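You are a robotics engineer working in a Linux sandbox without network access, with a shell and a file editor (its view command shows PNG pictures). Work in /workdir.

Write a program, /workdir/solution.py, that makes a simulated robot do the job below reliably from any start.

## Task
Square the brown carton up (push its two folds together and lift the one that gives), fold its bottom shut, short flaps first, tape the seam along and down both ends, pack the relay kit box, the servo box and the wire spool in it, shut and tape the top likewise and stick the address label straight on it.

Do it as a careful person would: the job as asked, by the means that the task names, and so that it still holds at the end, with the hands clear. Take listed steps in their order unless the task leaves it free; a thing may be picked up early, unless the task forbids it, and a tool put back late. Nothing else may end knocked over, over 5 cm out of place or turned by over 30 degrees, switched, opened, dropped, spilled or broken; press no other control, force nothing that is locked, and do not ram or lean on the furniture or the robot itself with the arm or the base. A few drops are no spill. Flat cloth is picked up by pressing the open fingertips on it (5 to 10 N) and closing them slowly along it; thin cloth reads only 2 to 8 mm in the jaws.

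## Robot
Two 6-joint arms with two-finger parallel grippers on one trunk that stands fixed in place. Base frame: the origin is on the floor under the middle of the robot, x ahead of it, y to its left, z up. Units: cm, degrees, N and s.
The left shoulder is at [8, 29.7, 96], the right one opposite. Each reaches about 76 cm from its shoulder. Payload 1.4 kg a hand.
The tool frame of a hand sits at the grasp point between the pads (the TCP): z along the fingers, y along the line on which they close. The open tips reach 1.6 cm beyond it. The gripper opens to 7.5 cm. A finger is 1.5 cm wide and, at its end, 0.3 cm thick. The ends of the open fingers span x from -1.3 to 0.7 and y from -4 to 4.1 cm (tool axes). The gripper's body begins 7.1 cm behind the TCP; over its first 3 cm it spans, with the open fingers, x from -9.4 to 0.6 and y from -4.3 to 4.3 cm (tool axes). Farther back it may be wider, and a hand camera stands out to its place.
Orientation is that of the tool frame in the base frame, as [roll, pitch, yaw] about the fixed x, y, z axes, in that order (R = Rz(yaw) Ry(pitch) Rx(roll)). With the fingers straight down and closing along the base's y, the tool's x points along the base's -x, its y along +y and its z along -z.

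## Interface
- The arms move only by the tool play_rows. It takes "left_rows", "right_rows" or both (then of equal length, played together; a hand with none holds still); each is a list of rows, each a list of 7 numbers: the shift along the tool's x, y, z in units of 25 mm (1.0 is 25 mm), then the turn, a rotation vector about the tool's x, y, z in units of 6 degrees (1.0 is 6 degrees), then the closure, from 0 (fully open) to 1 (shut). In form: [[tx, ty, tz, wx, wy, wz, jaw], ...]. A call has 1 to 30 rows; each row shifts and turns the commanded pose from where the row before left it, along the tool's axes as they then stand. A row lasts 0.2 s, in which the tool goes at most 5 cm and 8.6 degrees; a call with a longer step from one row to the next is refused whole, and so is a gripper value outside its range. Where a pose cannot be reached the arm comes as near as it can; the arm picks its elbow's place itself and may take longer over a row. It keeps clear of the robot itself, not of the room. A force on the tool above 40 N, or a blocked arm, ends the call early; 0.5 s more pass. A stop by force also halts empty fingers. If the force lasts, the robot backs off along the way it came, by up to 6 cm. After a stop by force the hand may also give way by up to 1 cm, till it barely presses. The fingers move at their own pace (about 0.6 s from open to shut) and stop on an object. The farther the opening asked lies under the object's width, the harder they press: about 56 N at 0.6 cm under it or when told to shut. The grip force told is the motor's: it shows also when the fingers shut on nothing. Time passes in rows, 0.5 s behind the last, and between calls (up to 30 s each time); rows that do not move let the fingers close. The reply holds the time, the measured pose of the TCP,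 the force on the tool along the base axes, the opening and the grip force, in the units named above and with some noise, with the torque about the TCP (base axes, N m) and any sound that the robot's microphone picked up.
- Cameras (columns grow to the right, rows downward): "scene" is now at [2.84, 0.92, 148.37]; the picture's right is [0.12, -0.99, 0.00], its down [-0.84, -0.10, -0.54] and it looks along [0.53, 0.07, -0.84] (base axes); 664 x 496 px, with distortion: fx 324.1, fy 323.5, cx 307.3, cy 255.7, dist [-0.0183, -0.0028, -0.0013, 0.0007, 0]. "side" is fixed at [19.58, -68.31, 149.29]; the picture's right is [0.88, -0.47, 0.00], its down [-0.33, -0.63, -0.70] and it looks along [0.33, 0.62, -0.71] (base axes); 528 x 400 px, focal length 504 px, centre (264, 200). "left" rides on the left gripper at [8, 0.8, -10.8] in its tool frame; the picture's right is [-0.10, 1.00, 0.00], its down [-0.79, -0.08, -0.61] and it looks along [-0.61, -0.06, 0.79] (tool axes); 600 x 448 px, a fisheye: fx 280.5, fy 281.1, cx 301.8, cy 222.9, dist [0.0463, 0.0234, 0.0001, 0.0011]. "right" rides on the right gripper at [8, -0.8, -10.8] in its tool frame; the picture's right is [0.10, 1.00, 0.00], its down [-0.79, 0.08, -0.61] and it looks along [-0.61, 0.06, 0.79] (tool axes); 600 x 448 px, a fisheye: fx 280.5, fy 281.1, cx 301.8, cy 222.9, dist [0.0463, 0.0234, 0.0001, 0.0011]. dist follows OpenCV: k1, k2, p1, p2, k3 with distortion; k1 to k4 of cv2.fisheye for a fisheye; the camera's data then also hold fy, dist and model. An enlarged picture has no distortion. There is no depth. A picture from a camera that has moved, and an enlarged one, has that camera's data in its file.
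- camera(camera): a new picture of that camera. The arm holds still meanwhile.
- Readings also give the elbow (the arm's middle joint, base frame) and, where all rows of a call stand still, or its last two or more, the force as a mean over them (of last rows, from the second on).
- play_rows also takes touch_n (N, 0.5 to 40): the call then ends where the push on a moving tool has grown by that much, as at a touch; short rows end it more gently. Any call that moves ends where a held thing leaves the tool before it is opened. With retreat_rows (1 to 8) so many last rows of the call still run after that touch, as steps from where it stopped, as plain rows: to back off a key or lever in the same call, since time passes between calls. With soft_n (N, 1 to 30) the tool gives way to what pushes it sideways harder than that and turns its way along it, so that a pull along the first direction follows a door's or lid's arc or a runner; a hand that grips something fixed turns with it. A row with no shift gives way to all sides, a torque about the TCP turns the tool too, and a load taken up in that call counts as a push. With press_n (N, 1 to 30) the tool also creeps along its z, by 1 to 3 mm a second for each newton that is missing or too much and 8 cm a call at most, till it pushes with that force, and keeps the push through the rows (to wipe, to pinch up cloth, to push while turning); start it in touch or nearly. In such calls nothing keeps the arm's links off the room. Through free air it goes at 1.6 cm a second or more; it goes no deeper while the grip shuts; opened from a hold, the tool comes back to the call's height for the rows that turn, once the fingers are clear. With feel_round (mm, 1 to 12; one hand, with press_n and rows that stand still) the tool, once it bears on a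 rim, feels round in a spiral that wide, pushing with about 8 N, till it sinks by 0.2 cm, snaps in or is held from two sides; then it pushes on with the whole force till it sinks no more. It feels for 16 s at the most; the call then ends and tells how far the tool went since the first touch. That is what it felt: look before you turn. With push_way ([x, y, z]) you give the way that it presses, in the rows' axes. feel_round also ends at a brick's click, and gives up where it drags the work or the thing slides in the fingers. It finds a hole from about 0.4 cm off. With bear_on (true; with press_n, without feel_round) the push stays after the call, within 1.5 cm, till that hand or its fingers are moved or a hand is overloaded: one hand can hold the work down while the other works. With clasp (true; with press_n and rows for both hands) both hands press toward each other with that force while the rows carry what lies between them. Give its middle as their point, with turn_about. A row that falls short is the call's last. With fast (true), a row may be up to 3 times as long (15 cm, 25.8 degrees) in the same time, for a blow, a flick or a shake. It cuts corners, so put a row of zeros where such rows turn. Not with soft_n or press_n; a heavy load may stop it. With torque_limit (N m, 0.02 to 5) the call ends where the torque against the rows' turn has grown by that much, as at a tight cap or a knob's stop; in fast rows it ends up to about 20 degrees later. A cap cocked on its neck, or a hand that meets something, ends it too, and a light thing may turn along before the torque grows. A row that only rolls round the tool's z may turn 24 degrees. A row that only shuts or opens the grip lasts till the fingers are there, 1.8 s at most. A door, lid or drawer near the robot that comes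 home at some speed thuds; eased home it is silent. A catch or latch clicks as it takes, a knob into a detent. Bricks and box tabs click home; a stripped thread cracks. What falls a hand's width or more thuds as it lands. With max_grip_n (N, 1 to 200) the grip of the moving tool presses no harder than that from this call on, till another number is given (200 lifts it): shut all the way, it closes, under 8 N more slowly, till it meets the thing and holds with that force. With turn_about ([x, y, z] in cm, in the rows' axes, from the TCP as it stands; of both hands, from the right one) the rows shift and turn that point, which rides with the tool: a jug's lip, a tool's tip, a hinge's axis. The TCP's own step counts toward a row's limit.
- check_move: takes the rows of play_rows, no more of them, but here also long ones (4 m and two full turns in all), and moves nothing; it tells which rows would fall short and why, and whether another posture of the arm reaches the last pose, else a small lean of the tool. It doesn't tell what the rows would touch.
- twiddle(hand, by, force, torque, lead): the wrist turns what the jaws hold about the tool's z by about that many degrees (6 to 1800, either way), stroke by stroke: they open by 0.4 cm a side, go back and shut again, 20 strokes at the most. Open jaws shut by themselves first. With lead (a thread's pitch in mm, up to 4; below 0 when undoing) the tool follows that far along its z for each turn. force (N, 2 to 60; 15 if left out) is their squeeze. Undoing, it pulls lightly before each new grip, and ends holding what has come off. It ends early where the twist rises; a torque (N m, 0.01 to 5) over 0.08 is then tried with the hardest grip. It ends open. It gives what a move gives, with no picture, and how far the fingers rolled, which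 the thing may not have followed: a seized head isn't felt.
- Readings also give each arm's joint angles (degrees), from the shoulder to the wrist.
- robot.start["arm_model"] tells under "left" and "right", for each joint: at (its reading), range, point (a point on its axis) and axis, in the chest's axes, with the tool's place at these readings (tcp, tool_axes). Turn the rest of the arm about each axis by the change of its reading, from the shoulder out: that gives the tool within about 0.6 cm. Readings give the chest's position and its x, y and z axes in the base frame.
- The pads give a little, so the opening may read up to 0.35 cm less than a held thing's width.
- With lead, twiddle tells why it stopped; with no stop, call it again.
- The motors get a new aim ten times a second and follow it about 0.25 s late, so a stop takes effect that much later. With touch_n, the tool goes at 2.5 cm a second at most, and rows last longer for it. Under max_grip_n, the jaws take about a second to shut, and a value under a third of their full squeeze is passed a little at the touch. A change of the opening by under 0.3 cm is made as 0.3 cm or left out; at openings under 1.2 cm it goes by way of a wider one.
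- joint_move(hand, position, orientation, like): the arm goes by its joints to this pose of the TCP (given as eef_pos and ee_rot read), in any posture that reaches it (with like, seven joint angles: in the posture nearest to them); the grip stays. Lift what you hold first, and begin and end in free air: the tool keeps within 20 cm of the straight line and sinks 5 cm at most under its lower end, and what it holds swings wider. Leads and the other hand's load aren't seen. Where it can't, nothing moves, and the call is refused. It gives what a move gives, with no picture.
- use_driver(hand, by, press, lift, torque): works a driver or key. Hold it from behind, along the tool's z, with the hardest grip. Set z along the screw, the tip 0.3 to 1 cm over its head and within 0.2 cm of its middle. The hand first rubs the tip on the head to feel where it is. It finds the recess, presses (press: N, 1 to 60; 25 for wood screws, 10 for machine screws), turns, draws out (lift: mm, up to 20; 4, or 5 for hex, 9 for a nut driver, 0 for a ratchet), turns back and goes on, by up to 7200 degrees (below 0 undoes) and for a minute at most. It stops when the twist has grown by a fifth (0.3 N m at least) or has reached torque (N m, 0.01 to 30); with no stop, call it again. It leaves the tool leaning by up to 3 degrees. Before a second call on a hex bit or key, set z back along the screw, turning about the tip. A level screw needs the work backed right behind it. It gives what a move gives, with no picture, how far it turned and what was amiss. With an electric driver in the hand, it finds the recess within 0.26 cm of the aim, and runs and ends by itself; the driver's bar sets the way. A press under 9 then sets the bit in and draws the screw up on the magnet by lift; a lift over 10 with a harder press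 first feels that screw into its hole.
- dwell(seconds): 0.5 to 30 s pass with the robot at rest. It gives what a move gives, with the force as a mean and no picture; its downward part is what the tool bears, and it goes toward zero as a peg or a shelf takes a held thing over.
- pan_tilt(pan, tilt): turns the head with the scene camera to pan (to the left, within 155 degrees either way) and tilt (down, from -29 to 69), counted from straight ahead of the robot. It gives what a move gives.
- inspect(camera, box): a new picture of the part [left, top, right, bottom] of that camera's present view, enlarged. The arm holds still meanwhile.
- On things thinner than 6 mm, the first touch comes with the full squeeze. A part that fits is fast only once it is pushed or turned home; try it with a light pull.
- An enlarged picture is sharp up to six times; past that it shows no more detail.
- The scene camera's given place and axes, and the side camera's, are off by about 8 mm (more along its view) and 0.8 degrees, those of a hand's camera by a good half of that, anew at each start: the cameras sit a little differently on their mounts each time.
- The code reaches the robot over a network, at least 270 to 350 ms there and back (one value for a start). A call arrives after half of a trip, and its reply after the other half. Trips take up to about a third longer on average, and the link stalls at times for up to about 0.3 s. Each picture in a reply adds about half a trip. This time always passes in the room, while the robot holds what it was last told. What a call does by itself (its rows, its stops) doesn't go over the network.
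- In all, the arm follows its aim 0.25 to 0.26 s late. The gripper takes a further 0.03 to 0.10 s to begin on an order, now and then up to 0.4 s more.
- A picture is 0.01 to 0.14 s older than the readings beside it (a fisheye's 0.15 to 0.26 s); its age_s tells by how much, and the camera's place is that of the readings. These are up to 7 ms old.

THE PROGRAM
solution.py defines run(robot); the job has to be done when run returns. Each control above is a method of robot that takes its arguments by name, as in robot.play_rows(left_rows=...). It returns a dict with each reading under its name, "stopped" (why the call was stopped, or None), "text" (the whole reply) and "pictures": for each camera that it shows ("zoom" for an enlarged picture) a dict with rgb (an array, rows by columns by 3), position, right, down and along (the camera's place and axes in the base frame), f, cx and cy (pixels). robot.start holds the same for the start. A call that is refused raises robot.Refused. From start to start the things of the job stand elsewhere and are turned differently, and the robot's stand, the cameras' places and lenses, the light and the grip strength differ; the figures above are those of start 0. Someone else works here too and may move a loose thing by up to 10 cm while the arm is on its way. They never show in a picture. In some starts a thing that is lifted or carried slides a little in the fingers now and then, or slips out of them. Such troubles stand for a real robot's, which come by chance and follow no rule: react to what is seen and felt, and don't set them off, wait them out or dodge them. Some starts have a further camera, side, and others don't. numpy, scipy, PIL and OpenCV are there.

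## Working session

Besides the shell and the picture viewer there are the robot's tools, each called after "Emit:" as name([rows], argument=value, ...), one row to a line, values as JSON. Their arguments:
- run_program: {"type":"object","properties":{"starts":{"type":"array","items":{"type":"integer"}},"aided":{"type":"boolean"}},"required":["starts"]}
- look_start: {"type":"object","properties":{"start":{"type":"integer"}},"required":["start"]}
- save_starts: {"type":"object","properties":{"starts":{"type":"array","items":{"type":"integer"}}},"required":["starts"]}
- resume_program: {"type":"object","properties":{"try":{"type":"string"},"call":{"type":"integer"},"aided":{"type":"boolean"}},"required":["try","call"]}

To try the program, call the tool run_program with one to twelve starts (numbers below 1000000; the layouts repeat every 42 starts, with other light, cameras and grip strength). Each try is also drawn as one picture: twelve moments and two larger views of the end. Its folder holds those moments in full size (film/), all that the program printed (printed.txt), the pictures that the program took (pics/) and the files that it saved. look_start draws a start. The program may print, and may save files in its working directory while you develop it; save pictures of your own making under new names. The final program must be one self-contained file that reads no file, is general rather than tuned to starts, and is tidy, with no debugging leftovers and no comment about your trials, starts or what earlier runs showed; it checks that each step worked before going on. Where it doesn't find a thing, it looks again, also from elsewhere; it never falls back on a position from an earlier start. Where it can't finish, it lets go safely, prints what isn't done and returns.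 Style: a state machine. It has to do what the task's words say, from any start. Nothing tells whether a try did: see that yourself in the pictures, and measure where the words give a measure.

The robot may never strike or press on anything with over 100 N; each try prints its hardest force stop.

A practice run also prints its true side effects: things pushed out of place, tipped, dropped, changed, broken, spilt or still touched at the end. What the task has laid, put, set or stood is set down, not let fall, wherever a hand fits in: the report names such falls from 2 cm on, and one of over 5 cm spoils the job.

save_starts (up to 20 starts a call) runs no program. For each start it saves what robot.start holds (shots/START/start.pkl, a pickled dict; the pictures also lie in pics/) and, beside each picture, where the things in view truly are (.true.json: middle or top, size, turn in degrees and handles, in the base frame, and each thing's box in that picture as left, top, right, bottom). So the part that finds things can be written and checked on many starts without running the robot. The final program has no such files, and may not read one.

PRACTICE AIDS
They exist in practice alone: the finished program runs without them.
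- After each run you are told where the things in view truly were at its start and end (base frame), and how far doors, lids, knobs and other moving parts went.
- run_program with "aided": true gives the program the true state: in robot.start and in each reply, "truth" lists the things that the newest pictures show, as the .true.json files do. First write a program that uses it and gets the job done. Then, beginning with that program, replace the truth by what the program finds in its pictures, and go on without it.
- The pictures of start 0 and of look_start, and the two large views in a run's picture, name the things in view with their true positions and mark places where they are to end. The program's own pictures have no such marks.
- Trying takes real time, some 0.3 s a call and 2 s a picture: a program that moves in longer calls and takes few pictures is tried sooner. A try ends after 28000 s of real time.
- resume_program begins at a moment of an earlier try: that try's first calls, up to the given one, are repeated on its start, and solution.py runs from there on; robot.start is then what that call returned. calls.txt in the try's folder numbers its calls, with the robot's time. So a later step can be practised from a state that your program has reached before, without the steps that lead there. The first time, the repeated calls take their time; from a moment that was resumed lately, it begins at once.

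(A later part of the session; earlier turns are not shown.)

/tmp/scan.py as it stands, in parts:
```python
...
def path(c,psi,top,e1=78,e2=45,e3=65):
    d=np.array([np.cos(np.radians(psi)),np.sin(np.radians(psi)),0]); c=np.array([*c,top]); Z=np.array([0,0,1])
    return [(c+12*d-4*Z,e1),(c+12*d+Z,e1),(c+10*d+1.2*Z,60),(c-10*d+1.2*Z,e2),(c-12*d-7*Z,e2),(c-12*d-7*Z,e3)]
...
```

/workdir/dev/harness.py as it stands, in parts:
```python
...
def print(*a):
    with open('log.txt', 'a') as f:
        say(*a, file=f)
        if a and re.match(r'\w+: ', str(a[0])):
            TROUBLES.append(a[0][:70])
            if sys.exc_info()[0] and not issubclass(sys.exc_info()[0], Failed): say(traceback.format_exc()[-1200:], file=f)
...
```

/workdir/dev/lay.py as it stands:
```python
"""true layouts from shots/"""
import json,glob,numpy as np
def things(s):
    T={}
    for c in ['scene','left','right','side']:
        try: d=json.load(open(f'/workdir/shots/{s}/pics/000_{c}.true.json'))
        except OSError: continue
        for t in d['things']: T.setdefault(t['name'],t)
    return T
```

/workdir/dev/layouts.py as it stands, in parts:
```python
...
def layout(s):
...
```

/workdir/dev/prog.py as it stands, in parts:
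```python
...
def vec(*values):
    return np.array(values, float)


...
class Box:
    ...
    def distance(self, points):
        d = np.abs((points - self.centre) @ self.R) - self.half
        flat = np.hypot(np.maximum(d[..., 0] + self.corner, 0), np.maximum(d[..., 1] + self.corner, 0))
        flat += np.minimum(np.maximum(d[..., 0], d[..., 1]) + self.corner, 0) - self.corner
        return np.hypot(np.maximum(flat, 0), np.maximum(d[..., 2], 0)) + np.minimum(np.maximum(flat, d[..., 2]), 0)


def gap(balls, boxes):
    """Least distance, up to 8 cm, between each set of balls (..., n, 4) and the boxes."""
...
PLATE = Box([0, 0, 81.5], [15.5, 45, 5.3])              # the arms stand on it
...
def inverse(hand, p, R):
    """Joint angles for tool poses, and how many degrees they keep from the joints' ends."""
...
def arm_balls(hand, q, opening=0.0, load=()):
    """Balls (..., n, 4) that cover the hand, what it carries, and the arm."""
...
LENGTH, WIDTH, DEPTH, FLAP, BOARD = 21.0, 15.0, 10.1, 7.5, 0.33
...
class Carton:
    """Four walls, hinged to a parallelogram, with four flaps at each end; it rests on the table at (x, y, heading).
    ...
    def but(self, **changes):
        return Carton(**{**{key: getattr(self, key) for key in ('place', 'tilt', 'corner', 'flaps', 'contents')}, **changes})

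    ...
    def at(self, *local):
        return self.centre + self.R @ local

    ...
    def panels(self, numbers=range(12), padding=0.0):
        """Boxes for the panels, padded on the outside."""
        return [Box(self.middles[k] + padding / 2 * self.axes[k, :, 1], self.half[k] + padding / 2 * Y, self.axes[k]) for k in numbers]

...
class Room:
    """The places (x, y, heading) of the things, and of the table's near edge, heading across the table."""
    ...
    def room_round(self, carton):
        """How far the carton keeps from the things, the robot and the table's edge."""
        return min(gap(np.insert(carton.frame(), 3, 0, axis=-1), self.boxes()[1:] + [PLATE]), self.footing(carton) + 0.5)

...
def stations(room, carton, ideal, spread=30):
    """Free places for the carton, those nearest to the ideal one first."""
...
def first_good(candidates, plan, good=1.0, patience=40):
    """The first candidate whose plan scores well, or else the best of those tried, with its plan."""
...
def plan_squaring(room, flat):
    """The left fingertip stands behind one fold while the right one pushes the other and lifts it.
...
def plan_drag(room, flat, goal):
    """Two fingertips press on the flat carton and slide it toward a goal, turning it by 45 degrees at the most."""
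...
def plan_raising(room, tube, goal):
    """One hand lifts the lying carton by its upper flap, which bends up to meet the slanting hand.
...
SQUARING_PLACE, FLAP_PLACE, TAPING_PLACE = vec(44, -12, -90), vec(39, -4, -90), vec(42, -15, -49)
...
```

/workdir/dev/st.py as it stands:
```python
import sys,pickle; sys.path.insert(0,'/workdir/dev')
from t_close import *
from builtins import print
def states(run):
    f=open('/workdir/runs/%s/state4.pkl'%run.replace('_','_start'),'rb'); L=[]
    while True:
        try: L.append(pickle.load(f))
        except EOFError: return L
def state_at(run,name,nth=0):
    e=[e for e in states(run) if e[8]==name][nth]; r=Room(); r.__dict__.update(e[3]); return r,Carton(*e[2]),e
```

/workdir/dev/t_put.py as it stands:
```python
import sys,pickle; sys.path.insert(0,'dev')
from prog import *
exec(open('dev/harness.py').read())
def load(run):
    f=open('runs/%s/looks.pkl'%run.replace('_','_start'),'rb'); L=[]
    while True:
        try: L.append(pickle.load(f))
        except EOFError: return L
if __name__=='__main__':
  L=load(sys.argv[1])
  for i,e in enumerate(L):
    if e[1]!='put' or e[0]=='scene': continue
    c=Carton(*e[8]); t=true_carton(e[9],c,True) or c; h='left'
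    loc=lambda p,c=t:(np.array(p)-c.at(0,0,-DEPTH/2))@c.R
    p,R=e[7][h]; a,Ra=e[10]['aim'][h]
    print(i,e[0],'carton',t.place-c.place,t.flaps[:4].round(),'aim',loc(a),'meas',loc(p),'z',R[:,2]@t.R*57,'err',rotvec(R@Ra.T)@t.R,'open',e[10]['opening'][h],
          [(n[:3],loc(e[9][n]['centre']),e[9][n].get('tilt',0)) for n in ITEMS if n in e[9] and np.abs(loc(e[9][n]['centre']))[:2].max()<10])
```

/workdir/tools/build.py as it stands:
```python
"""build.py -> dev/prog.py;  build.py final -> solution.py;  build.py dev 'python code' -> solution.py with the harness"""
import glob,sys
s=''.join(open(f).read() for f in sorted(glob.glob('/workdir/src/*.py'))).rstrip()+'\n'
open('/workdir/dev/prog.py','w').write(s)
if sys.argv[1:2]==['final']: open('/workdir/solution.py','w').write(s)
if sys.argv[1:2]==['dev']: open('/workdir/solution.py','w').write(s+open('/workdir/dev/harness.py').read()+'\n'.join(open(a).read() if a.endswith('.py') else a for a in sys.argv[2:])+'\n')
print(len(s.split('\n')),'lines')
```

View /workdir/view/a.png

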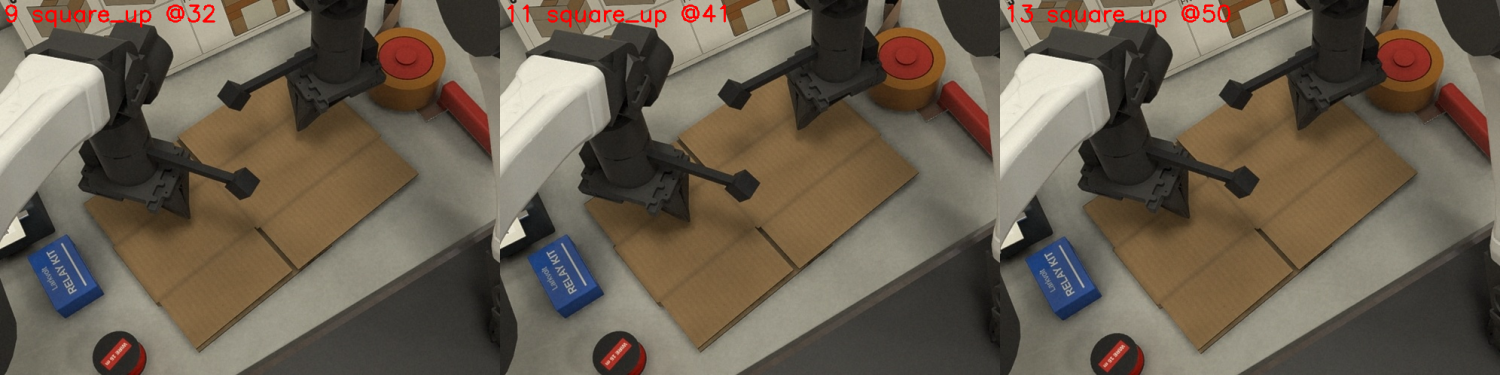

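View /workdir/view/b.png

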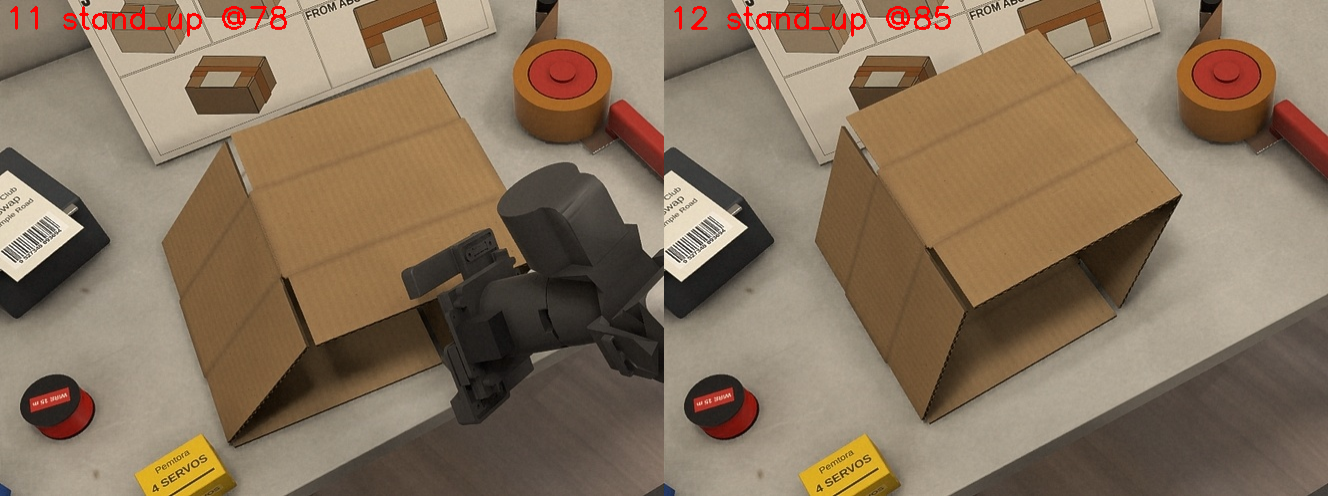

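View /workdir/view/c.png

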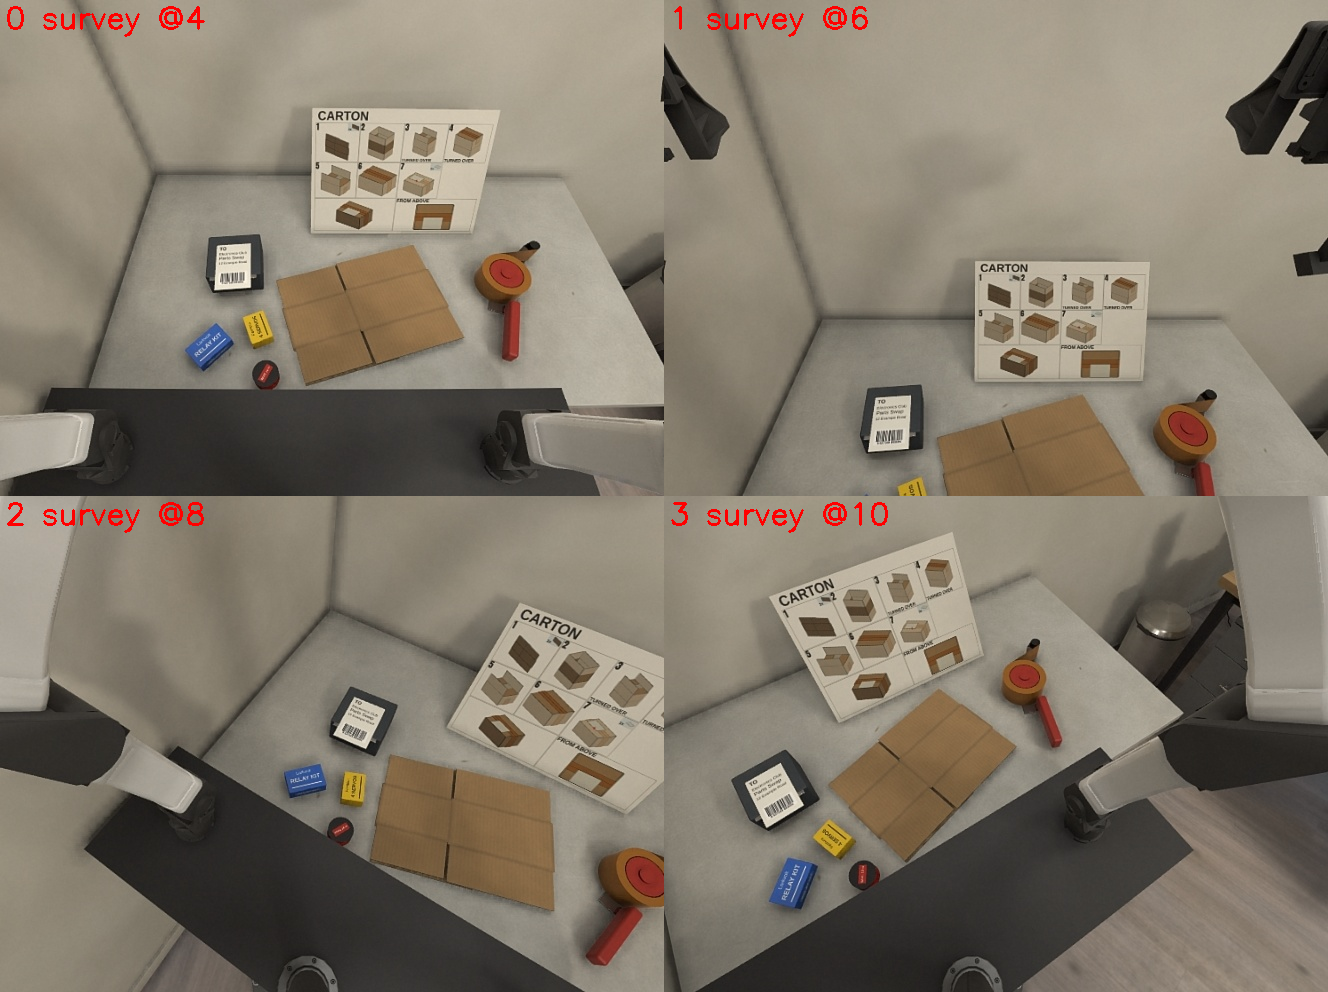

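```bash
cd /workdir; python3 tools/build.py; cat dev/t_close.py | head -30; python3 - <<'E'
import sys; sys.path.insert(0,'dev')
from st import *
for run in ('063_2','063_10','063_6','063_15'):
  for nth in (0,1):
    try: r,tube,e=state_at(run,'stand_up',nth)
    except IndexError: continue
    if not tube.tilt: continue
    ideal = vec(*FLAP_PLACE[:2], tube.place[2] / 2 - 45)
    _, plan = first_good(stations(r, tube.but(tilt=0), ideal, 60), lambda c: plan_raising(r, tube, c), 1.2)
    (h,poses),=plan.poses.items()
    print(run,nth,tube.place,tube.corner,h,'score %.1f'%plan.score,'goal',plan.goal.place)
    for k in (0,1,2):
        p,R=poses[k]; b=arm_balls(h,inverse(h,p,R)[0],7.0)
        print('  ',k,(p-tube.centre)@tube.R,(R[:,2]@tube.R).round(2),(R[:,0]@tube.R).round(2),[round(float(gap(b,tube.panels([j]))),1) for j in range(8)])
E
```

```text
2311 lines
import sys; sys.path.insert(0,'dev')
from t_put import *
def shot_of(e):
    pic=dict(e[2]); pic['rgb']=cv2.imdecode(pic['rgb'],1)
    return Shot(pic) if e[0]=='hand' else Shot(pic,e[3],e[4],e[5]+vec(0,0,0,.8))
if __name__=='__main__':
  L=load('058_11')
  for i,name in ((5,'gun'),(7,'gun'),(23,'relay kit box'),(28,'relay kit box'),(36,'servo box'),(45,SPOOL),(28,SPOOL)):
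    e=L[i]; s=shot_of(e); T=e[9]
    if name=='gun':
        t=T['red tape gun']; true=np.r_[t['handles'][0][:2],t['yaw']+4]
        print(i,e[6][name],true,[s.fit(b,cuboid(HANDLE,GUN_HEIGHT*Z),[e[6][name][2]]) for b in s.blobs(opened(s.colour('red'),2),20,200)])
    else:
        t=T[name]; true=np.r_[t['centre'][:2],t['yaw']]
        print(i,e[6][name],true,find_item(s,name))
  for i in (32,41,50):
    e=L[i]; s=shot_of(e)
    for name in ITEMS:
        if name in e[9]: print(i,name,e[9][name]['centre'],e[9][name]['yaw'],find_item(s,name,FLOOR,1.0))
063_2 0 [ 53.  -12.  -95.5] 46.559999999999995 right score 0.9 goal [ 44.  -12.  -97.8]
   0 [ 5.2  6.3 15. ] [-0.7 -0.5 -0.5] [ 0.7 -0.5 -0.5] [8.0, 8.0, 6.4, 8.0, 8.0, 4.8, 1.7, 8.0]
   1 [ 5.2  6.3 10.5] [-0.7 -0.5 -0.5] [ 0.7 -0.5 -0.5] [8.0, 6.5, 2.4, 8.0, 8.0, 3.4, 1.3, 8.0]
   2 [ 5.2 10.   8.7] [-0.7 -0.5 -0.5] [ 0.7 -0.5 -0.5] [8.0, 7.1, 5.3, 8.0, 8.0, 6.0, 0.6, 8.0]
063_2 1 [ 56.3 -12.1 -86.5] 57.9 right score 1.2 goal [  44.   -15.  -104.3]
   0 [ 4.   7.  15.2] [-0.7 -0.3 -0.6] [ 0.7 -0.3 -0.6] [8.0, 8.0, 7.5, 8.0, 8.0, 4.9, 2.6, 8.0]
   1 [ 4.   7.  10.7] [-0.7 -0.3 -0.6] [ 0.7 -0.3 -0.6] [8.0, 6.8, 3.7, 8.0, 8.0, 2.9, 2.0, 8.0]
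   2 [ 4.   9.4 10. ] [-0.7 -0.3 -0.6] [ 0.7 -0.3 -0.6] [8.0, 7.1, 5.4, 8.0, 8.0, 4.4, -0.2, 8.0]
063_10 0 [ 38.8  -8.7 -85.3] 49.5 left score 0.9 goal [ 32.    0.  -84.6]
   0 [ 4.9  6.6 15. ] [ 0.5 -0.7 -0.6] [-0.9 -0.4 -0.3] [8.0, 8.0, 6.2, 8.0, 8.0, 7.3, 1.6, 7.1]
   1 [ 4.9  6.6 10.5] [ 0.5 -0.7 -0.6] [-0.9 -0.4 -0.3] [8.0, 8.0, 2.3, 8.0, 8.0, 5.5, 1.3, 4.6]
   2 [ 4.9 10.3  8.7] [ 0.5 -0.7 -0.6] [-0.9 -0.4 -0.3] [8.0, 8.0, 5.2, 8.0, 8.0, 7.9, 0.5, 7.7]
063_10 1 [ 45.8  -8.5 -79. ] 56.64000000000001 left score 1.3 goal [ 38.   -3.  -83.5]
   0 [ 1.9  6.8 15.3] [ 0.7 -0.2 -0.7] [-0.7 -0.2 -0.7] [8.0, 8.0, 8.0, 8.0, 8.0, 8.0, 2.9, 5.8]
   1 [ 1.9  6.8 10.8] [ 0.7 -0.2 -0.7] [-0.7 -0.2 -0.7] [8.0, 8.0, 4.3, 7.8, 8.0, 7.6, 2.4, 4.0]
   2 [ 1.9  8.4 10.4] [ 0.7 -0.2 -0.7] [-0.7 -0.2 -0.7] [8.0, 8.0, 5.4, 8.0, 8.0, 8.0, 0.7, 4.4]
063_6 0 [ 43.2 -17.6 -96.5] 41.94 right score 0.7 goal [  32.   -18.  -105.3]
   0 [-1.2  5.8 15.1] [-0.3 -0.6 -0.7] [ 1.  -0.2 -0.2] [8.0, 8.0, 6.7, 7.7, 7.8, 8.0, 2.1, 4.3]
   1 [-1.2  5.8 10.6] [-0.3 -0.6 -0.7] [ 1.  -0.2 -0.2] [8.0, 8.0, 2.9, 4.5, 6.8, 8.0, 1.7, 2.9]
   2 [-1.2  8.9  9.4] [-0.3 -0.6 -0.7] [ 1.  -0.2 -0.2] [8.0, 8.0, 5.2, 6.2, 8.0, 8.0, -0.4, 2.6]
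063_15 0 [ 41.2 -10.7 -68.7] 52.44 left score 0.9 goal [ 38.   -6.  -81.3]
   0 [ 2.3  6.7 15.1] [ 0.7 -0.5 -0.5] [-0.7 -0.5 -0.5] [8.0, 8.0, 6.9, 8.0, 8.0, 8.0, 2.2, 5.8]
   1 [ 2.3  6.7 10.6] [ 0.7 -0.5 -0.5] [-0.7 -0.5 -0.5] [8.0, 8.0, 3.0, 7.6, 8.0, 7.4, 1.6, 4.3]
   2 [2.3 9.8 9.4] [ 0.7 -0.5 -0.5] [-0.7 -0.5 -0.5] [8.0, 8.0, 5.3, 8.0, 8.0, 8.0, -0.3, 5.6]
```

```bash
cd /workdir; cat src/e_things.py src/d_shot.py src/i_eyes.py
```

```text
# ---------------------------------------------------------------- finding the things on the table

ITEMS = {'relay kit box': ('blue', vec(4.1, 2.6, 1.5)), 'servo box': ('yellow', vec(3.2, 2.3, 1.7)),
         'wire spool': ('red', vec(2.6, 2.6, 1.6))}     # colour and half sizes
SPOOL = 'wire spool'
LABEL = vec(5.7, 3.8, 0)
FEED_HEIGHT = 7.5
HANDLE, ROLL = vec(6.2, 1.0, 2.0), vec(12.9, 1.45, 0)   # the gun, from the middle of its handle, x toward the nose
GUN_HEIGHT, ROLL_RADIUS = 2.9, 5.3


def best_of(fits, within):
    fits = [fit for fit in fits if fit[1] < within]
    return min(fits, key=lambda fit: fit[1])[0] if fits else None


def closed(mask, radius):
    return cv2.morphologyEx(mask.astype(np.uint8), cv2.MORPH_CLOSE, disc(radius)) > 0


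def opened(mask, radius):
    return cv2.morphologyEx(mask.astype(np.uint8), cv2.MORPH_OPEN, disc(radius)) > 0


def item_shape(name, floor=0.0):
    half = ITEMS[name][1]
    return (cylinder(half[0], half[2]) if name == SPOOL else cuboid(half)) + (floor + half[2]) * Z


def find_item(shot, name, floor=0.0, within=0.45):
    mask = shot.colour(ITEMS[name][0])
    if name == SPOOL:
        body = opened(closed(mask | shot.colour('dark'), 1), 1)
        parts = ndimage.label(body)[0]
        mask = body & np.isin(parts, np.flatnonzero(np.bincount(parts[mask], minlength=1) > 10))
        for roll in shot.blobs(opened(shot.colour('tape'), 1), 60, 240):
            mask &= ~shot.inside(roll)
    fits = [shot.fit(blob, item_shape(name, floor), range(0, 180, 15)) for blob in shot.blobs(closed(mask, 2), 12, 400)[:6]]
    return best_of(fits, within)


def find_label(shot):
    """The label on its feeder, heading away from its free end."""
    fits = []
    for feeder in shot.blobs(opened(shot.colour('dark'), 1), 110, 520):
        radius = 0.45 * shot.scale(np.r_[shot.ground(feeder).mean(0), TABLE])
        paper = opened(closed(shot.inside(feeder) & (shot.light > -0.35), radius), 2 * radius)
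        for blob in shot.blobs(paper, 60, 120, TABLE + FEED_HEIGHT):
            place, misfit = shot.fit(blob, cuboid(LABEL, FEED_HEIGHT * Z), range(0, 180, 15))
            ends = [placed(cuboid(vec(5, 6, 3.75), vec(3.3, 0, 3.75)), place + vec(0, 0, a)) for a in (0, 180)]
            place[2] = wrap(place[2] + 180 * np.argmin([np.abs(shot.misfit(feeder, end)).mean() for end in ends]))
            fits.append((place, misfit))
    return best_of(fits, 0.45)


def find_gun(shot):
    """The tape gun lying on its side."""
    drum, grip = cylinder(ROLL_RADIUS, 2.4, ROLL + GUN_HEIGHT * Z), cuboid(HANDLE, GUN_HEIGHT * Z)
    fits = []
    for roll in shot.blobs(opened(shot.colour('tape'), 1), 80, 240):
        for handle in shot.blobs(opened(shot.colour('red'), 1), 20, 110):
            a, b = (shot.ground((blob.min(0) + blob.max(0)) / 2, TABLE + GUN_HEIGHT) for blob in (handle, roll))
            if 10 < np.linalg.norm(b - a) < 16:
                fit = optimize.least_squares(
                    lambda place: np.r_[shot.misfit(roll, placed(drum, place)), shot.misfit(handle, placed(grip, place))],
                    np.r_[a, heading(b - a) - heading(ROLL)], loss='cauchy', f_scale=0.3)
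                fits.append((fit.x, np.abs(fit.fun).mean()))
    return best_of(fits, 0.6)


def find_handle(shot, near):
    """The gun by its handle alone, at about a known heading."""
    fits = [shot.fit(blob, cuboid(HANDLE, GUN_HEIGHT * Z), [near[2]]) for blob in shot.blobs(opened(shot.colour('red'), 2), 20, 200)]
    return best_of(fits, 0.4)


def find_roller(shot, near, axis):
    """How far, on the level, the roller of the held gun is from where it is expected.

    Tape covers its face, and the end that is toward the camera is dark."""
    face = unit(np.cross(axis, np.cross(shot.origin - near, axis)))
    below = unit((axis @ Z) * axis + (face @ Z) * face - Z)
    along, angle = (a[:, None] for a in grid(np.arange(-3.15, 3.2, 0.3), range(15, 61, 15)))
    points = np.vstack([along * axis + 1.2 * (cos(angle) * face + sin(angle) * below), along[::4] * axis + 1.6 * below])
    weights = np.r_[np.where(np.abs(along[:, 0]) < 2.4, 1, -2), np.full(len(along[::4]), -1)]
    end = 2.5 * np.sign((shot.origin - near) @ axis) * axis + np.array([0 * face, -0.6 * face, 0.6 * below, -0.6 * below])
    shifts = np.stack(grid(np.arange(-6, 6.1, 0.15), np.arange(-6, 6.1, 0.15), [0]), -1)
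    scores = shot.sample(shot.colour('tape'), near + shifts[:, None] + points) @ weights / (weights > 0).sum()
    scores += 0.3 * shot.sample(shot.light < -1, near + shifts[:, None] + end).mean(-1) - 0.01 * np.linalg.norm(shifts, axis=1)
    return shifts[scores.argmax()] if scores.max() > 0.7 else None


def find_flat(shot):
    """The flat carton, heading from the fold that stays down to the fold that lifts."""
    mask = shot.colour('card')
    radius = shot.scale(np.r_[shot.ground(vec(shot.width, shot.height) / 2), TABLE])
    shape = Carton(vec(0, 0, 0), 90, 2).points.reshape(-1, 3) - TABLE * Z
    fits = [shot.fit(blob, shape, range(0, 180, 10)) for blob in shot.blobs(opened(closed(mask, 0.5 * radius), 1), 600, 1300)]
    place = best_of(fits, 0.8)
    if place is not None:
        x, y = grid(np.arange(1.5, 4.6, 0.15), np.r_[-11.5:-6:0.5, 6.5:12:0.5])
        slots = [shot.sample(shot.light, placed(np.stack([-x, y, 0 * x + 1], -1), place + vec(0, 0, a))) for a in (0, 180)]
        place[2] = wrap(place[2] + 180 * np.argmin([slot.reshape(-1, 22).min(0).mean() for slot in slots]))
    return place


def find_edge(shot, near, known):
    """The table's near edge as (x, y, heading across the table): the line that best parts table from floor."""
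    x, y = grid(np.arange(-40, 40.1, 1), np.arange(-40, 40.1, 1))
    points = np.stack([x + near[0], y + near[1], 0 * x + TABLE], -1)[np.hypot(x, y) < 40]
    points = points[shot.shows(points) & (shot.sample(known | ~shot.free, points, 0) == 0)]
    vote = np.where(shot.sample(shot.colour('table'), points, 0) > 0, 1.0, -1.0)
    best = []
    for course in heading(near) + np.arange(-50, 51, 1.0):
        depth = points @ rz(course)[:, 0]
        order = np.argsort(depth)
        before = -np.cumsum(vote[order])
        before[depth[order] > near @ rz(course)[:, 0]] = -np.inf
        best.append((before.max(), depth[order][before.argmax()], course))
    _, depth, course = max(best)
    return vec(depth * cos(course), depth * sin(course), course)


def find_leaflet(shot, edge, known):
    """The foot of the leaflet: the largest patch of print outside the `known` mask."""
    busy = cv2.morphologyEx(shot.light.astype(np.float32), cv2.MORPH_GRADIENT, np.ones((3, 3))) > 0.13
    radius = shot.scale(np.r_[shot.ground(vec(shot.width, shot.height) / 2), TABLE])
    paper = closed(shot.light > -0.3, radius)
    blobs = shot.blobs(opened(closed(busy & paper & shot.free & ~known, 3 * radius), 4 * radius), 700, 6000)
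    if not blobs:
        return None
    local = shot.ground(blobs[0]) @ rz(edge[2])[:2, :2]
    foot = local[local[:, 0] < local[:, 0].min() + 10]
    return np.r_[rz(edge[2])[:2, :2] @ (foot[:, 0].min(), (foot[:, 1].min() + foot[:, 1].max()) / 2), edge[2]]


# ---------------------------------------------------------------- pictures

TABLE = 74.0                                            # height of the table top
CUBE = np.stack(grid((-1, 1), (-1, 1), (-1, 1)), -1)
DIRECTIONS = np.stack([cos(np.arange(0, 360, 7.5)), sin(np.arange(0, 360, 7.5))])


def cuboid(half, centre=(0, 0, 0)):
    return CUBE * half + centre


def cylinder(radius, half, centre=(0, 0, 0)):
    a, z = grid(range(0, 360, 10), (-half, half))
    return np.stack([radius * cos(a), radius * sin(a), z], -1) + centre


def placed(points, place):
    """Points of a thing that stands on the table at (x, y, heading)."""
    return points @ rz(place[2]).T + vec(place[0], place[1], TABLE)


def disc(radius):
    size = 2 * max(1, int(round(radius))) + 1
    return cv2.getStructuringElement(cv2.MORPH_ELLIPSE, (size, size))


class Shot:
    """A picture with its camera; colours are log ratios against the grey of the table."""

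    def __init__(self, picture, mount=np.zeros(6), grey=None, arms=np.zeros((0, 4))):
        self.picture = picture
        self.height, self.width = picture['rgb'].shape[:2]
        self.mounted(mount)
        self.focal, self.middle = vec(picture['f'], picture.get('fy', picture['f'])), vec(picture['cx'], picture['cy'])
        self.free = ~self.covered(arms)
        logs = np.log(cv2.GaussianBlur(picture['rgb'].astype(np.float32), (0, 0), 0.7) + 8)
        tones = np.stack([logs[..., 0] - logs[..., 1], logs[..., 2] - logs[..., 1], logs.mean(-1)], -1)
        if grey is None:
            some = tones[::4, ::4].reshape(-1, 3)
            some = some[(np.abs(some[:, 0] - 0.03) < 0.17) & (np.abs(some[:, 1] + 0.08) < 0.22)]
            grey = np.median(some[some[:, 2] >= np.median(some[:, 2])], 0)
        self.grey = grey
        self.red, self.blue, self.light = np.moveaxis(tones - grey, -1, 0)

    def mounted(self, mount):
        """Corrects the camera's given place by a shift and a turn in its own axes."""
        axes = np.array([self.picture[k] for k in ('right', 'down', 'along')], float)
        self.origin, self.axes = self.picture['position'] + mount[:3] @ axes, turn(mount[3:]).T @ axes
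        return self

    def _bend(self, plane):
        model, k = self.picture.get('model'), self.picture.get('dist')
        r2 = (plane ** 2).sum(-1, keepdims=True)
        if model == 'fisheye':
            angle = np.arctan(np.sqrt(r2))
            return plane * angle * np.polyval([*k[::-1], 1], angle ** 2) / np.maximum(np.sqrt(r2), 1e-9)
        if model == 'radial':
            r2, p = np.minimum(r2, 4), vec(k[3], k[2])
            return plane * (np.polyval([k[4], k[1], k[0], 1], r2) + 2 * (plane @ p)[..., None]) + r2 * p
        return plane

    def pixels(self, points):
        v = (points - self.origin) @ self.axes.T
        return self._bend(v[..., :2] / np.maximum(v[..., 2:], 1e-3)) * self.focal + self.middle

    def rays(self, pixels):
        plane = bent = (pixels - self.middle) / self.focal
        if self.picture.get('model') == 'fisheye':
            angle = radius = np.maximum(np.linalg.norm(bent, axis=-1, keepdims=True), 1e-9)
            for _ in range(12):
                angle = (angle + radius / np.polyval([*self.picture['dist'][::-1], 1], angle ** 2)) / 2
            plane = bent / radius * np.tan(np.minimum(angle, 1.5))
        else:
            for _ in range(5):
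                plane = plane + bent - self._bend(plane)
        return unit(np.concatenate([plane, np.ones_like(plane[..., :1])], -1) @ self.axes)

    def shadow(self, points, z=TABLE):
        """Where the lines of sight through the points meet the level z."""
        way = points - self.origin
        return (self.origin + way * (z - self.origin[2]) / np.minimum(way[..., 2:], -1e-3))[..., :2]

    def ground(self, pixels, z=TABLE):
        return self.shadow(self.origin + self.rays(pixels), z)

    def scale(self, points):
        """Pixels to the centimetre."""
        return self.focal[0] / np.linalg.norm(points - self.origin, axis=-1)

    def shows(self, points):
        pixels = self.pixels(points)
        return ((pixels > 1) & (pixels < (self.width - 2, self.height - 2))).all(-1)

    def sample(self, image, points, order=1):
        pixels = self.pixels(points)
        return ndimage.map_coordinates(image.astype(np.float32), [pixels[..., 1], pixels[..., 0]], order=order, mode='nearest')

    def inside(self, pixels):
        """The mask of the convex outline of some pixels."""
        hull = cv2.convexHull(np.clip(pixels, -3000, 3000).astype(np.int32))
        return cv2.fillConvexPoly(np.zeros((self.height, self.width), np.uint8), hull, 1) > 0

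    def outline(self, boxes, margin=0.0):
        return np.any([self.inside(self.pixels(box.centre + (CUBE * (box.half + margin)) @ box.R.T)) for box in boxes], 0)

    def hides(self, box, point):
        return box.distance(point + np.linspace(0, 1, 60)[:, None] * (self.origin - point)).min() < 4

    def covered(self, balls):
        mask = np.zeros((self.height, self.width), np.uint8)
        balls = balls[(balls[:, :3] - self.origin) @ self.axes[2] > 8]
        for pixel, radius in zip(self.pixels(balls[:, :3]), 1.15 * balls[:, 3] * self.scale(balls[:, :3])):
            cv2.circle(mask, (int(pixel[0]), int(pixel[1])), int(radius), 1, -1)
        return mask > 0

    def colour(self, name):
        r, b, light = self.red, self.blue, self.light
        if name == 'card':
            return (r > 0.07) & (r < 0.28) & (r - b > 0.25) & (b > -0.45) & (b < -0.8 * r) & (light < 0.1)
        if name == 'tape':
            return (r > 0.26) & (b < -0.4) & (b > -1.0) & (r < 0.6)
        if name == 'red':
            return (r > 0.42) & (b > -0.3 * r - 0.1)
        if name == 'yellow':
            return (b < -0.5) & (r < 0.23)
        if name == 'blue':
            return b - r > 0.5
        if name == 'dark':
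            return (light < -0.7) & (r - b < 0.2)
        return (np.abs(r) < 0.08) & (np.abs(b) < 0.12) & (light > -0.35)

    def blobs(self, mask, least, most, z=TABLE):
        """Outlines (in pixels) of the patches whose hulls cover so many square centimetres at the level z."""
        found = []
        for contour in cv2.findContours(mask.astype(np.uint8), cv2.RETR_EXTERNAL, cv2.CHAIN_APPROX_SIMPLE)[0]:
            if cv2.contourArea(contour) > 12:
                pixels = contour[:, 0].astype(float)
                ground = self.ground(pixels, z)
                size = cv2.contourArea(cv2.convexHull(ground.astype(np.float32)))
                if least < size < most and np.linalg.norm(ground.mean(0)) < 100:
                    found.append((size, pixels))
        return [pixels for _, pixels in sorted(found, key=lambda blob: -blob[0])]

    def misfit(self, outline, points):
        """By how much the points stand out beyond an outline, in each direction."""
        grown = 0.5 / self.scale(points.mean(0))
        return (self.shadow(points) @ DIRECTIONS).max(0) - (self.ground(outline) @ DIRECTIONS).max(0) - grown

    def fit(self, outline, shape, headings):
        """The place (x, y, heading) at which a convex shape has this outline, and the misfit left."""
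        seen = (self.ground(outline) @ DIRECTIONS).max(0) + 0.5 / self.scale(np.r_[self.ground(outline).mean(0), TABLE])
        middle = self.ground((outline.min(0) + outline.max(0)) / 2, TABLE + shape[:, 2].mean())

        def misfit(place):
            return (self.shadow(placed(shape, place)) @ DIRECTIONS).max(0) - seen

        starts = [np.r_[middle - (rz(a) @ shape.mean(0))[:2], a] for a in headings]
        best = optimize.least_squares(misfit, min(starts, key=lambda place: misfit(place).std()), loss='cauchy', f_scale=0.3)
        return best.x, float(np.abs(best.fun).mean())


class Eyes:
    """Takes pictures with the head camera and the hand cameras."""

    def __init__(self, robot, arms):
        self.robot, self.arms = robot, arms
        self.mount, self.grey, self.view = np.zeros(6), None, None

    def _shot(self, picture):
        balls = np.vstack([self.arms.balls(hand) for hand in HANDS])
        return Shot(picture, self.mount, self.grey, balls + vec(0, 0, 0, 0.8))

    def turn_head(self, pan, tilt):
        self.robot.pan_tilt(pan=float(pan), tilt=float(np.clip(tilt, 30, 68)))
        self.view = self._shot(self.robot.camera(camera='scene')['pictures']['scene'])
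        self.grey = self.view.grey
        return self.view

    def calibrate(self):
        """Looks round, finds how the camera sits on its mount and returns the pictures."""
        shots = [self.turn_head(pan, tilt) for pan, tilt in ((0, 57), (0, 36), (32, 62), (-32, 62))]
        self.mount = find_mount(shots, shots[0].free)
        return [shot.mounted(self.mount) for shot in shots]

    def close_up(self, point, radius):
        """An enlarged picture of what lies within the radius of a point."""
        way = unit(point - self.view.origin)
        if way @ self.view.axes[2] < cos(16):
            self.turn_head(heading(way), np.degrees(np.arcsin(-way[2])))
        middle, half = self.view.pixels(point), radius * self.view.scale(point) * vec(1.33, 1)
        box = np.clip([middle - half, middle + half], 0, (self.view.width, self.view.height))
        return self._shot(self.robot.inspect(camera='scene', box=[int(v) for v in box.ravel()])['pictures']['zoom'])

    def from_hand(self, hand):
        return Shot(self.robot.camera(camera=hand)['pictures'][hand])
```

```bash
cd /workdir; cat dev/layouts.py; cat dev/t_static.py | head -40; ls shots | wc -l; python3 - <<'E'
import sys; sys.path.insert(0,'dev')
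import layouts, numpy as np
np.set_printoptions(precision=0,suppress=True,linewidth=200)
for n in range(42):
    r,f=layouts.layout(n); P=r.places
    print(n,f.place,'edge',r.edge,*[k[:3]+str(P[k][:2]) for k in ('relay kit box','servo box','wire spool','label','gun')])
E
```

```text
"""rooms for offline planning"""
import sys; sys.path[:0]=['/workdir/dev']
from prog import *
import lay,surv
np.set_printoptions(precision=2,suppress=True,linewidth=170,legacy='1.25')
def layout(s):
    T=lay.things(s)
    if s in surv.S: T={**surv.truth(s),**T}
    r=Room()
    for n in ITEMS: r.places[n]=vec(*T[n]['centre'][:2],T[n]['yaw'])
    t=T['address label']; r.places['label']=vec(*t['centre'][:2],t['yaw']+90)
    t=T['brown carton inside']; h=t['yaw']; c=np.array(t['top'])+rz(h)@vec(7.5,4.5,0); flat=Carton(vec(c[0],c[1],h),90,2)
    th={9:40,27:40,21:-42}.get(s,0)
    n=rz(th)@X; d=min((flat.points.reshape(-1,3)@n).min()-2,min(r.places[k][:2]@n[:2] for k in ITEMS)-5); r.edge=vec(*(d*n)[:2],th)
    t=T.get('red tape gun')
    if t: g=np.array(t['centre'])-rz(t['yaw']+4)@vec(9.5,1.15,0); r.places['gun']=vec(g[0],g[1],t['yaw']+4)
    else:
        g=flat.centre+rz(th)@vec(-4,-32,0); r.places['gun']=vec(g[0],g[1],th+12)
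    l=d*n+rz(th)@vec(41,flat.centre@rz(th)@Y-10,0); r.places['leaflet']=vec(l[0],l[1],th)
    y=max((rz(-th)@vec(*p[:2],0))[1] for p in r.places.values())+14; y=max(y,(rz(-th)@vec(15,43,0))[1],(rz(-th)@vec(-15,43,0))[1]); w=rz(th)@vec(40,y,0); r.places['wall']=vec(w[0],w[1],th)
    return r,flat
import sys; sys.path[:0]=['/workdir/dev']
from surv import *
np.set_printoptions(precision=2,suppress=True,linewidth=170,legacy='1.25')
ims=[]
for s in S:
    L=log(s); T=truth(s); balls=np.vstack([arm_balls(h,inverse(h,*L[0][1][h])[0],7.5) for h in HANDS])+vec(0,0,0,.8)
    shot=Shot(L[0][3]['scene'],arms=balls); im=shot.picture['rgb'][:,:,::-1].copy(); r=Room(); im[~shot.free]//=2
    for n in ITEMS: r.places[n]=find_item(shot,n)
    r.places['label']=find_label(shot); r.places['gun']=find_gun(shot); r.places={k:v for k,v in r.places.items() if v is not None}
    known=np.zeros(im.shape[:2],bool)
    for b in r.boxes()[1:]: known|=shot.area(b.centre+(CUBE*(b.half+1.5))@b.R.T)
    p=find_flat(shot)
    if p is None: p=vec(28,-26,-132)
    c=Carton(p,90,2); known|=shot.area(c.hull().centre+(CUBE*(c.hull().half+1))@c.R.T)
    e=find_edge(shot,c.centre,known); l=find_leaflet(shot,e,known); print(s,e.round(0),l if l is None else l.round(0),T.get('leaflet',{}).get('centre'),T.get('leaflet',{}).get('yaw'))
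    cv2.polylines(im,[shot.pixels(placed(np.array([(0,y,0) for y in range(-60,61,10)]),e)).astype(np.int32)],False,(0,0,255))
    if l is not None: r.places['leaflet']=l
    for b in r.boxes()[1:]:
        if b.centre[2]<79: cv2.polylines(im,[cv2.convexHull(shot.pixels(b.centre+(CUBE*b.half)@b.R.T).astype(np.int32))],True,(0,255,0))
    ims.append(cv2.resize(im[:400,50:610],(470,336)))
cv2.imwrite('/workdir/view/m.png',np.vstack([np.hstack(ims[i:i+3]) for i in range(0,12,3)]))
44
0 [ 46.  -8. -68.] edge [25.  0.  0.] rel[44. 28.] ser[63. 30.] wir[34. 23.] lab[57. 17.] gun[ 42. -40.]
1 [  51.  -15. -108.] edge [29.  0.  0.] rel[48. 17.] ser[39. 17.] wir[34.  4.] lab[60. 18.] gun[ 47. -47.]
2 [ 52. -15. -94.] edge [36.  0.  0.] rel[46. 27.] ser[40.  9.] wir[53. 17.] lab[70. 13.] gun[ 48. -47.]
3 [ 45.  -4. -97.] edge [28.  0.  0.] rel[54. 25.] ser[43. 26.] wir[66. 20.] lab[65.  9.] gun[ 41. -36.]
4 [ 37.  -9. -77.] edge [19.  0.  0.] rel[44. 21.] ser[42. 32.] wir[30. 36.] lab[55. 21.] gun[ 33. -41.]
5 [ 47. -19. -82.] edge [30.  0.  0.] rel[53.  6.] ser[38. 15.] wir[55. 22.] lab[66. 10.] gun[ 43. -51.]
6 [ 41. -19. -85.] edge [24.  0.  0.] rel[36.  9.] ser[34. 20.] wir[49. 30.] lab[51. 13.] gun[ 35. -44.]
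7 [ 45. -12. 173.] edge [24.  0.  0.] rel[53. 25.] ser[39. 10.] wir[30. 14.] lab[56. 12.] gun[ 36. -47.]
8 [  49.  -15. -105.] edge [30.  0.  0.] rel[46. 14.] ser[54. 24.] wir[38. 13.] lab[68. 15.] gun[ 45. -47.]
9 [ 53.  26. -53.] edge [23. 20. 40.] rel[ 7. 47.] ser[22. 31.] wir[22. 46.] lab[35. 53.] gun[66. -4.]
10 [ 39. -12. -85.] edge [23.  0.  0.] rel[45. 37.] ser[36. 18.] wir[47. 18.] lab[57. 14.] gun[ 35. -44.]
11 [ 44. -16. -90.] edge [26.  0.  0.] rel[51. 24.] ser[31. 17.] wir[39. 26.] lab[56. 12.] gun[ 40. -48.]
12 [  43.  -18. -100.] edge [25.  0.  0.] rel[42.  8.] ser[52. 24.] wir[42. 27.] lab[65. 12.] gun[ 39. -50.]
13 [ 40. -16. -90.] edge [24.  0.  0.] rel[41.  8.] ser[33. 30.] wir[29.  6.] lab[50. 12.] gun[ 36. -48.]
14 [  48.  -15. -116.] edge [27.  0.  0.] rel[40.  9.] ser[48. 26.] wir[36. 29.] lab[63. 22.] gun[ 44. -47.]
15 [ 43. -14. -83.] edge [22.  0.  0.] rel[50. 29.] ser[37. 37.] wir[26. 24.] lab[41. 16.] gun[ 39. -46.]
16 [ 43. -13. -81.] edge [26.  0.  0.] rel[43. 15.] ser[55. 31.] wir[42. 31.] lab[56. 16.] gun[ 39. -45.]
17 [ 40.  -9. -83.] edge [24.  0.  0.] rel[47. 18.] ser[38. 37.] wir[54. 30.] lab[59. 16.] gun[ 36. -41.]
18 [ 31. -15. -93.] edge [16.  0.  0.] rel[37. 12.] ser[27. 14.] wir[49. 29.] lab[51. 15.] gun[ 27. -47.]
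19 [ 40.  -9. -85.] edge [24.  0.  0.] rel[45. 23.] ser[31. 15.] wir[36. 25.] lab[59. 21.] gun[ 41. -43.]
20 [ 37. -13. -74.] edge [16.  0.  0.] rel[27. 20.] ser[31. 10.] wir[21.  8.] lab[43. 16.] gun[ 33. -45.]
21 [  30.  -26. -132.] edge [ 19. -17. -42.] rel[48. -8.] ser[64. -5.] wir[56.  1.] lab[ 60. -24.] gun[  3. -56.]
22 [ 42. -10. -82.] edge [22.  0.  0.] rel[35. 17.] ser[27. 17.] wir[40. 30.] lab[53. 20.] gun[ 38. -42.]
23 [ 40. -16. -90.] edge [20.  0.  0.] rel[42. 21.] ser[26.  7.] wir[27. 27.] lab[50. 12.] gun[ 36. -48.]
24 [ 47. -16. -90.] edge [32.  0.  0.] rel[55.  9.] ser[41.  9.] wir[37. 18.] lab[66.  8.] gun[ 45. -42.]
25 [ 50. -11. -90.] edge [30.  0.  0.] rel[51. 13.] ser[35. 15.] wir[40. 27.] lab[60. 18.] gun[ 46. -43.]
26 [  48.  -14. -131.] edge [25.  0.  0.] rel[47. 16.] ser[34.  1.] wir[37.  9.] lab[65. 14.] gun[ 44. -46.]
27 [ 55.  20. -26.] edge [26. 22. 40.] rel[19. 45.] ser[26. 35.] wir[33. 48.] lab[42. 53.] gun[72.  0.]
28 [ 37. -11. -69.] edge [17.  0.  0.] rel[34. 34.] ser[25. 20.] wir[58. 18.] lab[41. 20.] gun[ 33. -43.]
29 [  42.  -18. -112.] edge [22.  0.  0.] rel[42. 11.] ser[40. 29.] wir[32.  9.] lab[57. 16.] gun[ 38. -50.]
30 [ 48. -16. -97.] edge [26.  0.  0.] rel[31. 25.] ser[40.  6.] wir[45. 26.] lab[56. 12.] gun[ 44. -48.]
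31 [ 52. -14. -75.] edge [33.  0.  0.] rel[46. 28.] ser[56. 21.] wir[55. 13.] lab[66. 16.] gun[ 51. -47.]
32 [ 42. -10. -82.] edge [25.  0.  0.] rel[42. 28.] ser[40. 16.] wir[51. 27.] lab[63. 26.] gun[ 38. -42.]
33 [  46.  -17. -102.] edge [28.  0.  0.] rel[38. 25.] ser[47. 12.] wir[35. 11.] lab[60. 12.] gun[ 42. -49.]
34 [  49.  -16. -111.] edge [29.  0.  0.] rel[51. 14.] ser[35. 11.] wir[59. 24.] lab[60. 12.] gun[ 45. -48.]
35 [ 39. -17. -89.] edge [24.  0.  0.] rel[46.  9.] ser[33. 10.] wir[36. 21.] lab[60. 15.] gun[ 35. -49.]
36 [ 49. -18. -95.] edge [33.  0.  0.] rel[46. 28.] ser[44. 15.] wir[55. 13.] lab[67. 13.] gun[ 45. -50.]
37 [ 52. -20. -88.] edge [37.  0.  0.] rel[43.  7.] ser[43. 19.] wir[53.  8.] lab[67. 10.] gun[ 48. -52.]
38 [ 46. -15. -88.] edge [24.  0.  0.] rel[40. 12.] ser[37. 30.] wir[29. 18.] lab[52. 17.] gun[ 42. -47.]
39 [ 44. -16. -90.] edge [25.  0.  0.] rel[46. 21.] ser[30. 22.] wir[33.  6.] lab[56. 12.] gun[ 40. -48.]
40 [ 38.  -5. -97.] edge [16.  0.  0.] rel[34. 21.] ser[33. 33.] wir[22. 31.] lab[45. 29.] gun[ 34. -37.]
41 [  39.  -18. -103.] edge [20.  0.  0.] rel[38.  7.] ser[35. 32.] wir[47. 17.] lab[60. 14.] gun[ 35. -50.]
```

```bash
cd /workdir; python3 - <<'E'
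import re
s=open('dev/layouts.py').read()
s=s.replace("def layout(s):\n","""def real(s):
    import glob,pickle
    for f in sorted(glob.glob('/workdir/runs/*_start*/state4.pkl'))[::-1]:
        if int(f.split('start')[1].split('/')[0])%42!=s: continue
        with open(f,'rb') as fh:
            try: e=[pickle.load(fh) for _ in range(2)][1]
            except EOFError: continue
        if e[8]=='square_up' and e[2][2]==2 and e[6]<16:
            r=Room(); r.__dict__.update(e[3]); return r,Carton(*e[2])
def layout(s):
    if real(s): return real(s)
""")
open('dev/layouts.py','w').write(s)
E
python3 - <<'E'
import sys; sys.path.insert(0,'dev')
from layouts import *
np.set_printoptions(precision=1,suppress=True,linewidth=200)
print([n for n in range(42) if real(n)])
for n in (13,15,18):
    r,flat=layout(n); print(n,flat.place,r.places,r.edge)
    p=plan_squaring(r,flat); print(' here',p and p.score,'round',r.room_round(flat.but(corner=105)),r.room_round(flat),PLATE.distance(flat.at(0,0,DEPTH/2+FLAP)))
    for g in stations(r,flat,SQUARING_PLACE)[:12]:
        d=plan_drag(r,flat,g); q=plan_squaring(r,g); print('  ',g.place,d and round(d.score,1),q and round(q.score,1),round(r.room_round(g.but(corner=105)),1))
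E
```

```text
[0, 1, 2, 3, 4, 5, 6, 8, 10, 11, 12, 13, 15, 18]
13 [ 39.6 -16.1 -89.7] {'gun': array([ 32.2, -46.1,   3.2]), 'label': array([50.7, 12.6,  1.1]), 'relay kit box': array([41.5,  7.7,  3. ]), 'servo box': array([33.4, 30.2, 74.3]), 'wire spool': array([ 28.9,   6. , 157.5]), 'wall': array([21.2, 42.9, -0.6]), 'leaflet': array([ 61.9, -21.1,  -0.6])} [20.8 -0.2 -0.6]
 here -0.061255981503279266 round 8.0 2.11168757394555 11.63258673785891
   [ 44. -15. -92.] 2.0 None 5.2
   [ 47. -15. -91.] 1.8 None 2.4
   [ 41. -15. -92.] None None 8.0
   [ 44. -18. -93.] 1.8 None 5.1
   [ 41. -18. -94.] 2.0 -0.5 7.7
   [ 44. -15. -82.] 2.0 None 3.7
   [ 47. -18. -93.] 1.8 None 2.1
   [ 38. -18. -95.] 2.0 -0.1 7.5
   [ 44. -18. -83.] 1.8 -0.1 3.9
   [ 41. -18. -84.] 2.0 0.3 7.1
   [ 41. -15. -82.] 2.0 0.1 6.7
   [  41.  -15. -102.] None None 6.7
15 [ 42.8 -14.2 -83.4] {'gun': array([ 33.7, -48.9,  25. ]), 'label': array([41.4, 15.4,  9.8]), 'relay kit box': array([50.4, 29.1, 60. ]), 'servo box': array([ 37.6,  36.5, 159.6]), 'wire spool': array([27. , 23.8, 22.5]), 'wall': array([21. , 48.5,  0.2]), 'leaflet': array([ 61.5, -14.7,   0.2])} [21.2  0.1  0.2]
 here None round 4.782865714021197 4.16335232624035 14.960093523875377
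   [ 44. -12. -90.] 2.0 None 4.9
   [ 44. -15. -92.] 2.0 None 4.6
   [ 41. -15. -92.] 2.0 None 7.6
   [ 41. -12. -91.] 2.0 None 7.7
   [ 44. -12. -80.] 2.0 None 3.0Traceback (most recent call last):
  File "<stdin>", line 9, in <module>
TypeError: type numpy.ndarray doesn't define __round__ method
```

```bash
cd /workdir; python3 - <<'E'
import sys; sys.path.insert(0,'dev')
from layouts import *
np.set_printoptions(precision=1,suppress=True,linewidth=200)
for n in (18,):
    r,flat=layout(n); print(n,flat.place,r.places,r.edge)
    p=plan_squaring(r,flat); print(' here',p and p.score,'round',r.room_round(flat.but(corner=105)),r.room_round(flat),PLATE.distance(flat.at(0,0,DEPTH/2+FLAP)))
    S=stations(r,flat,SQUARING_PLACE); print(len(S))
    for g in S[:22]:
        d=plan_drag(r,flat,g); q=plan_squaring(r,g); print('  ',g.place,d and '%.1f'%d.score,q and '%.1f'%q.score,'%.1f'%r.room_round(g.but(corner=105)))
E
python3 dev/looks.py 063_18:0 1
```

```text
18 [ 31.4 -14.7 -92.7] {'gun': array([ 29.7, -41.7,   4.8]), 'label': array([50.8, 14.7,  0.3]), 'relay kit box': array([36.9, 11.5, 96.3]), 'servo box': array([27.1, 13.5, 53.9]), 'wire spool': array([49. , 29.1, 80. ]), 'wall': array([21.3, 43. , -0. ]), 'leaflet': array([ 57.6, -20.3,  -0. ])} [21.3 -0.  -0. ]
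 here None round 1.5875600450497043 0.8412911091056046 3.683890682955556
9
   [ 41. -12. -91.] 2.0 None 3.9
   [ 38. -12. -91.] 2.0 None 6.9
   [  38.  -12. -101.] 2.0 None 5.7
   [ 35. -15. -84.] 2.0 None 4.7
   [ 32. -12. -93.] 2.0 None 2.2
   [  35.  -12. -102.] 2.0 None 3.7
   [ 32. -15. -85.] 2.0 None 1.8
   [ 35. -15. -74.] 2.0 None 3.1
   [  35.  -15. -114.] None -0.5 2.1
```

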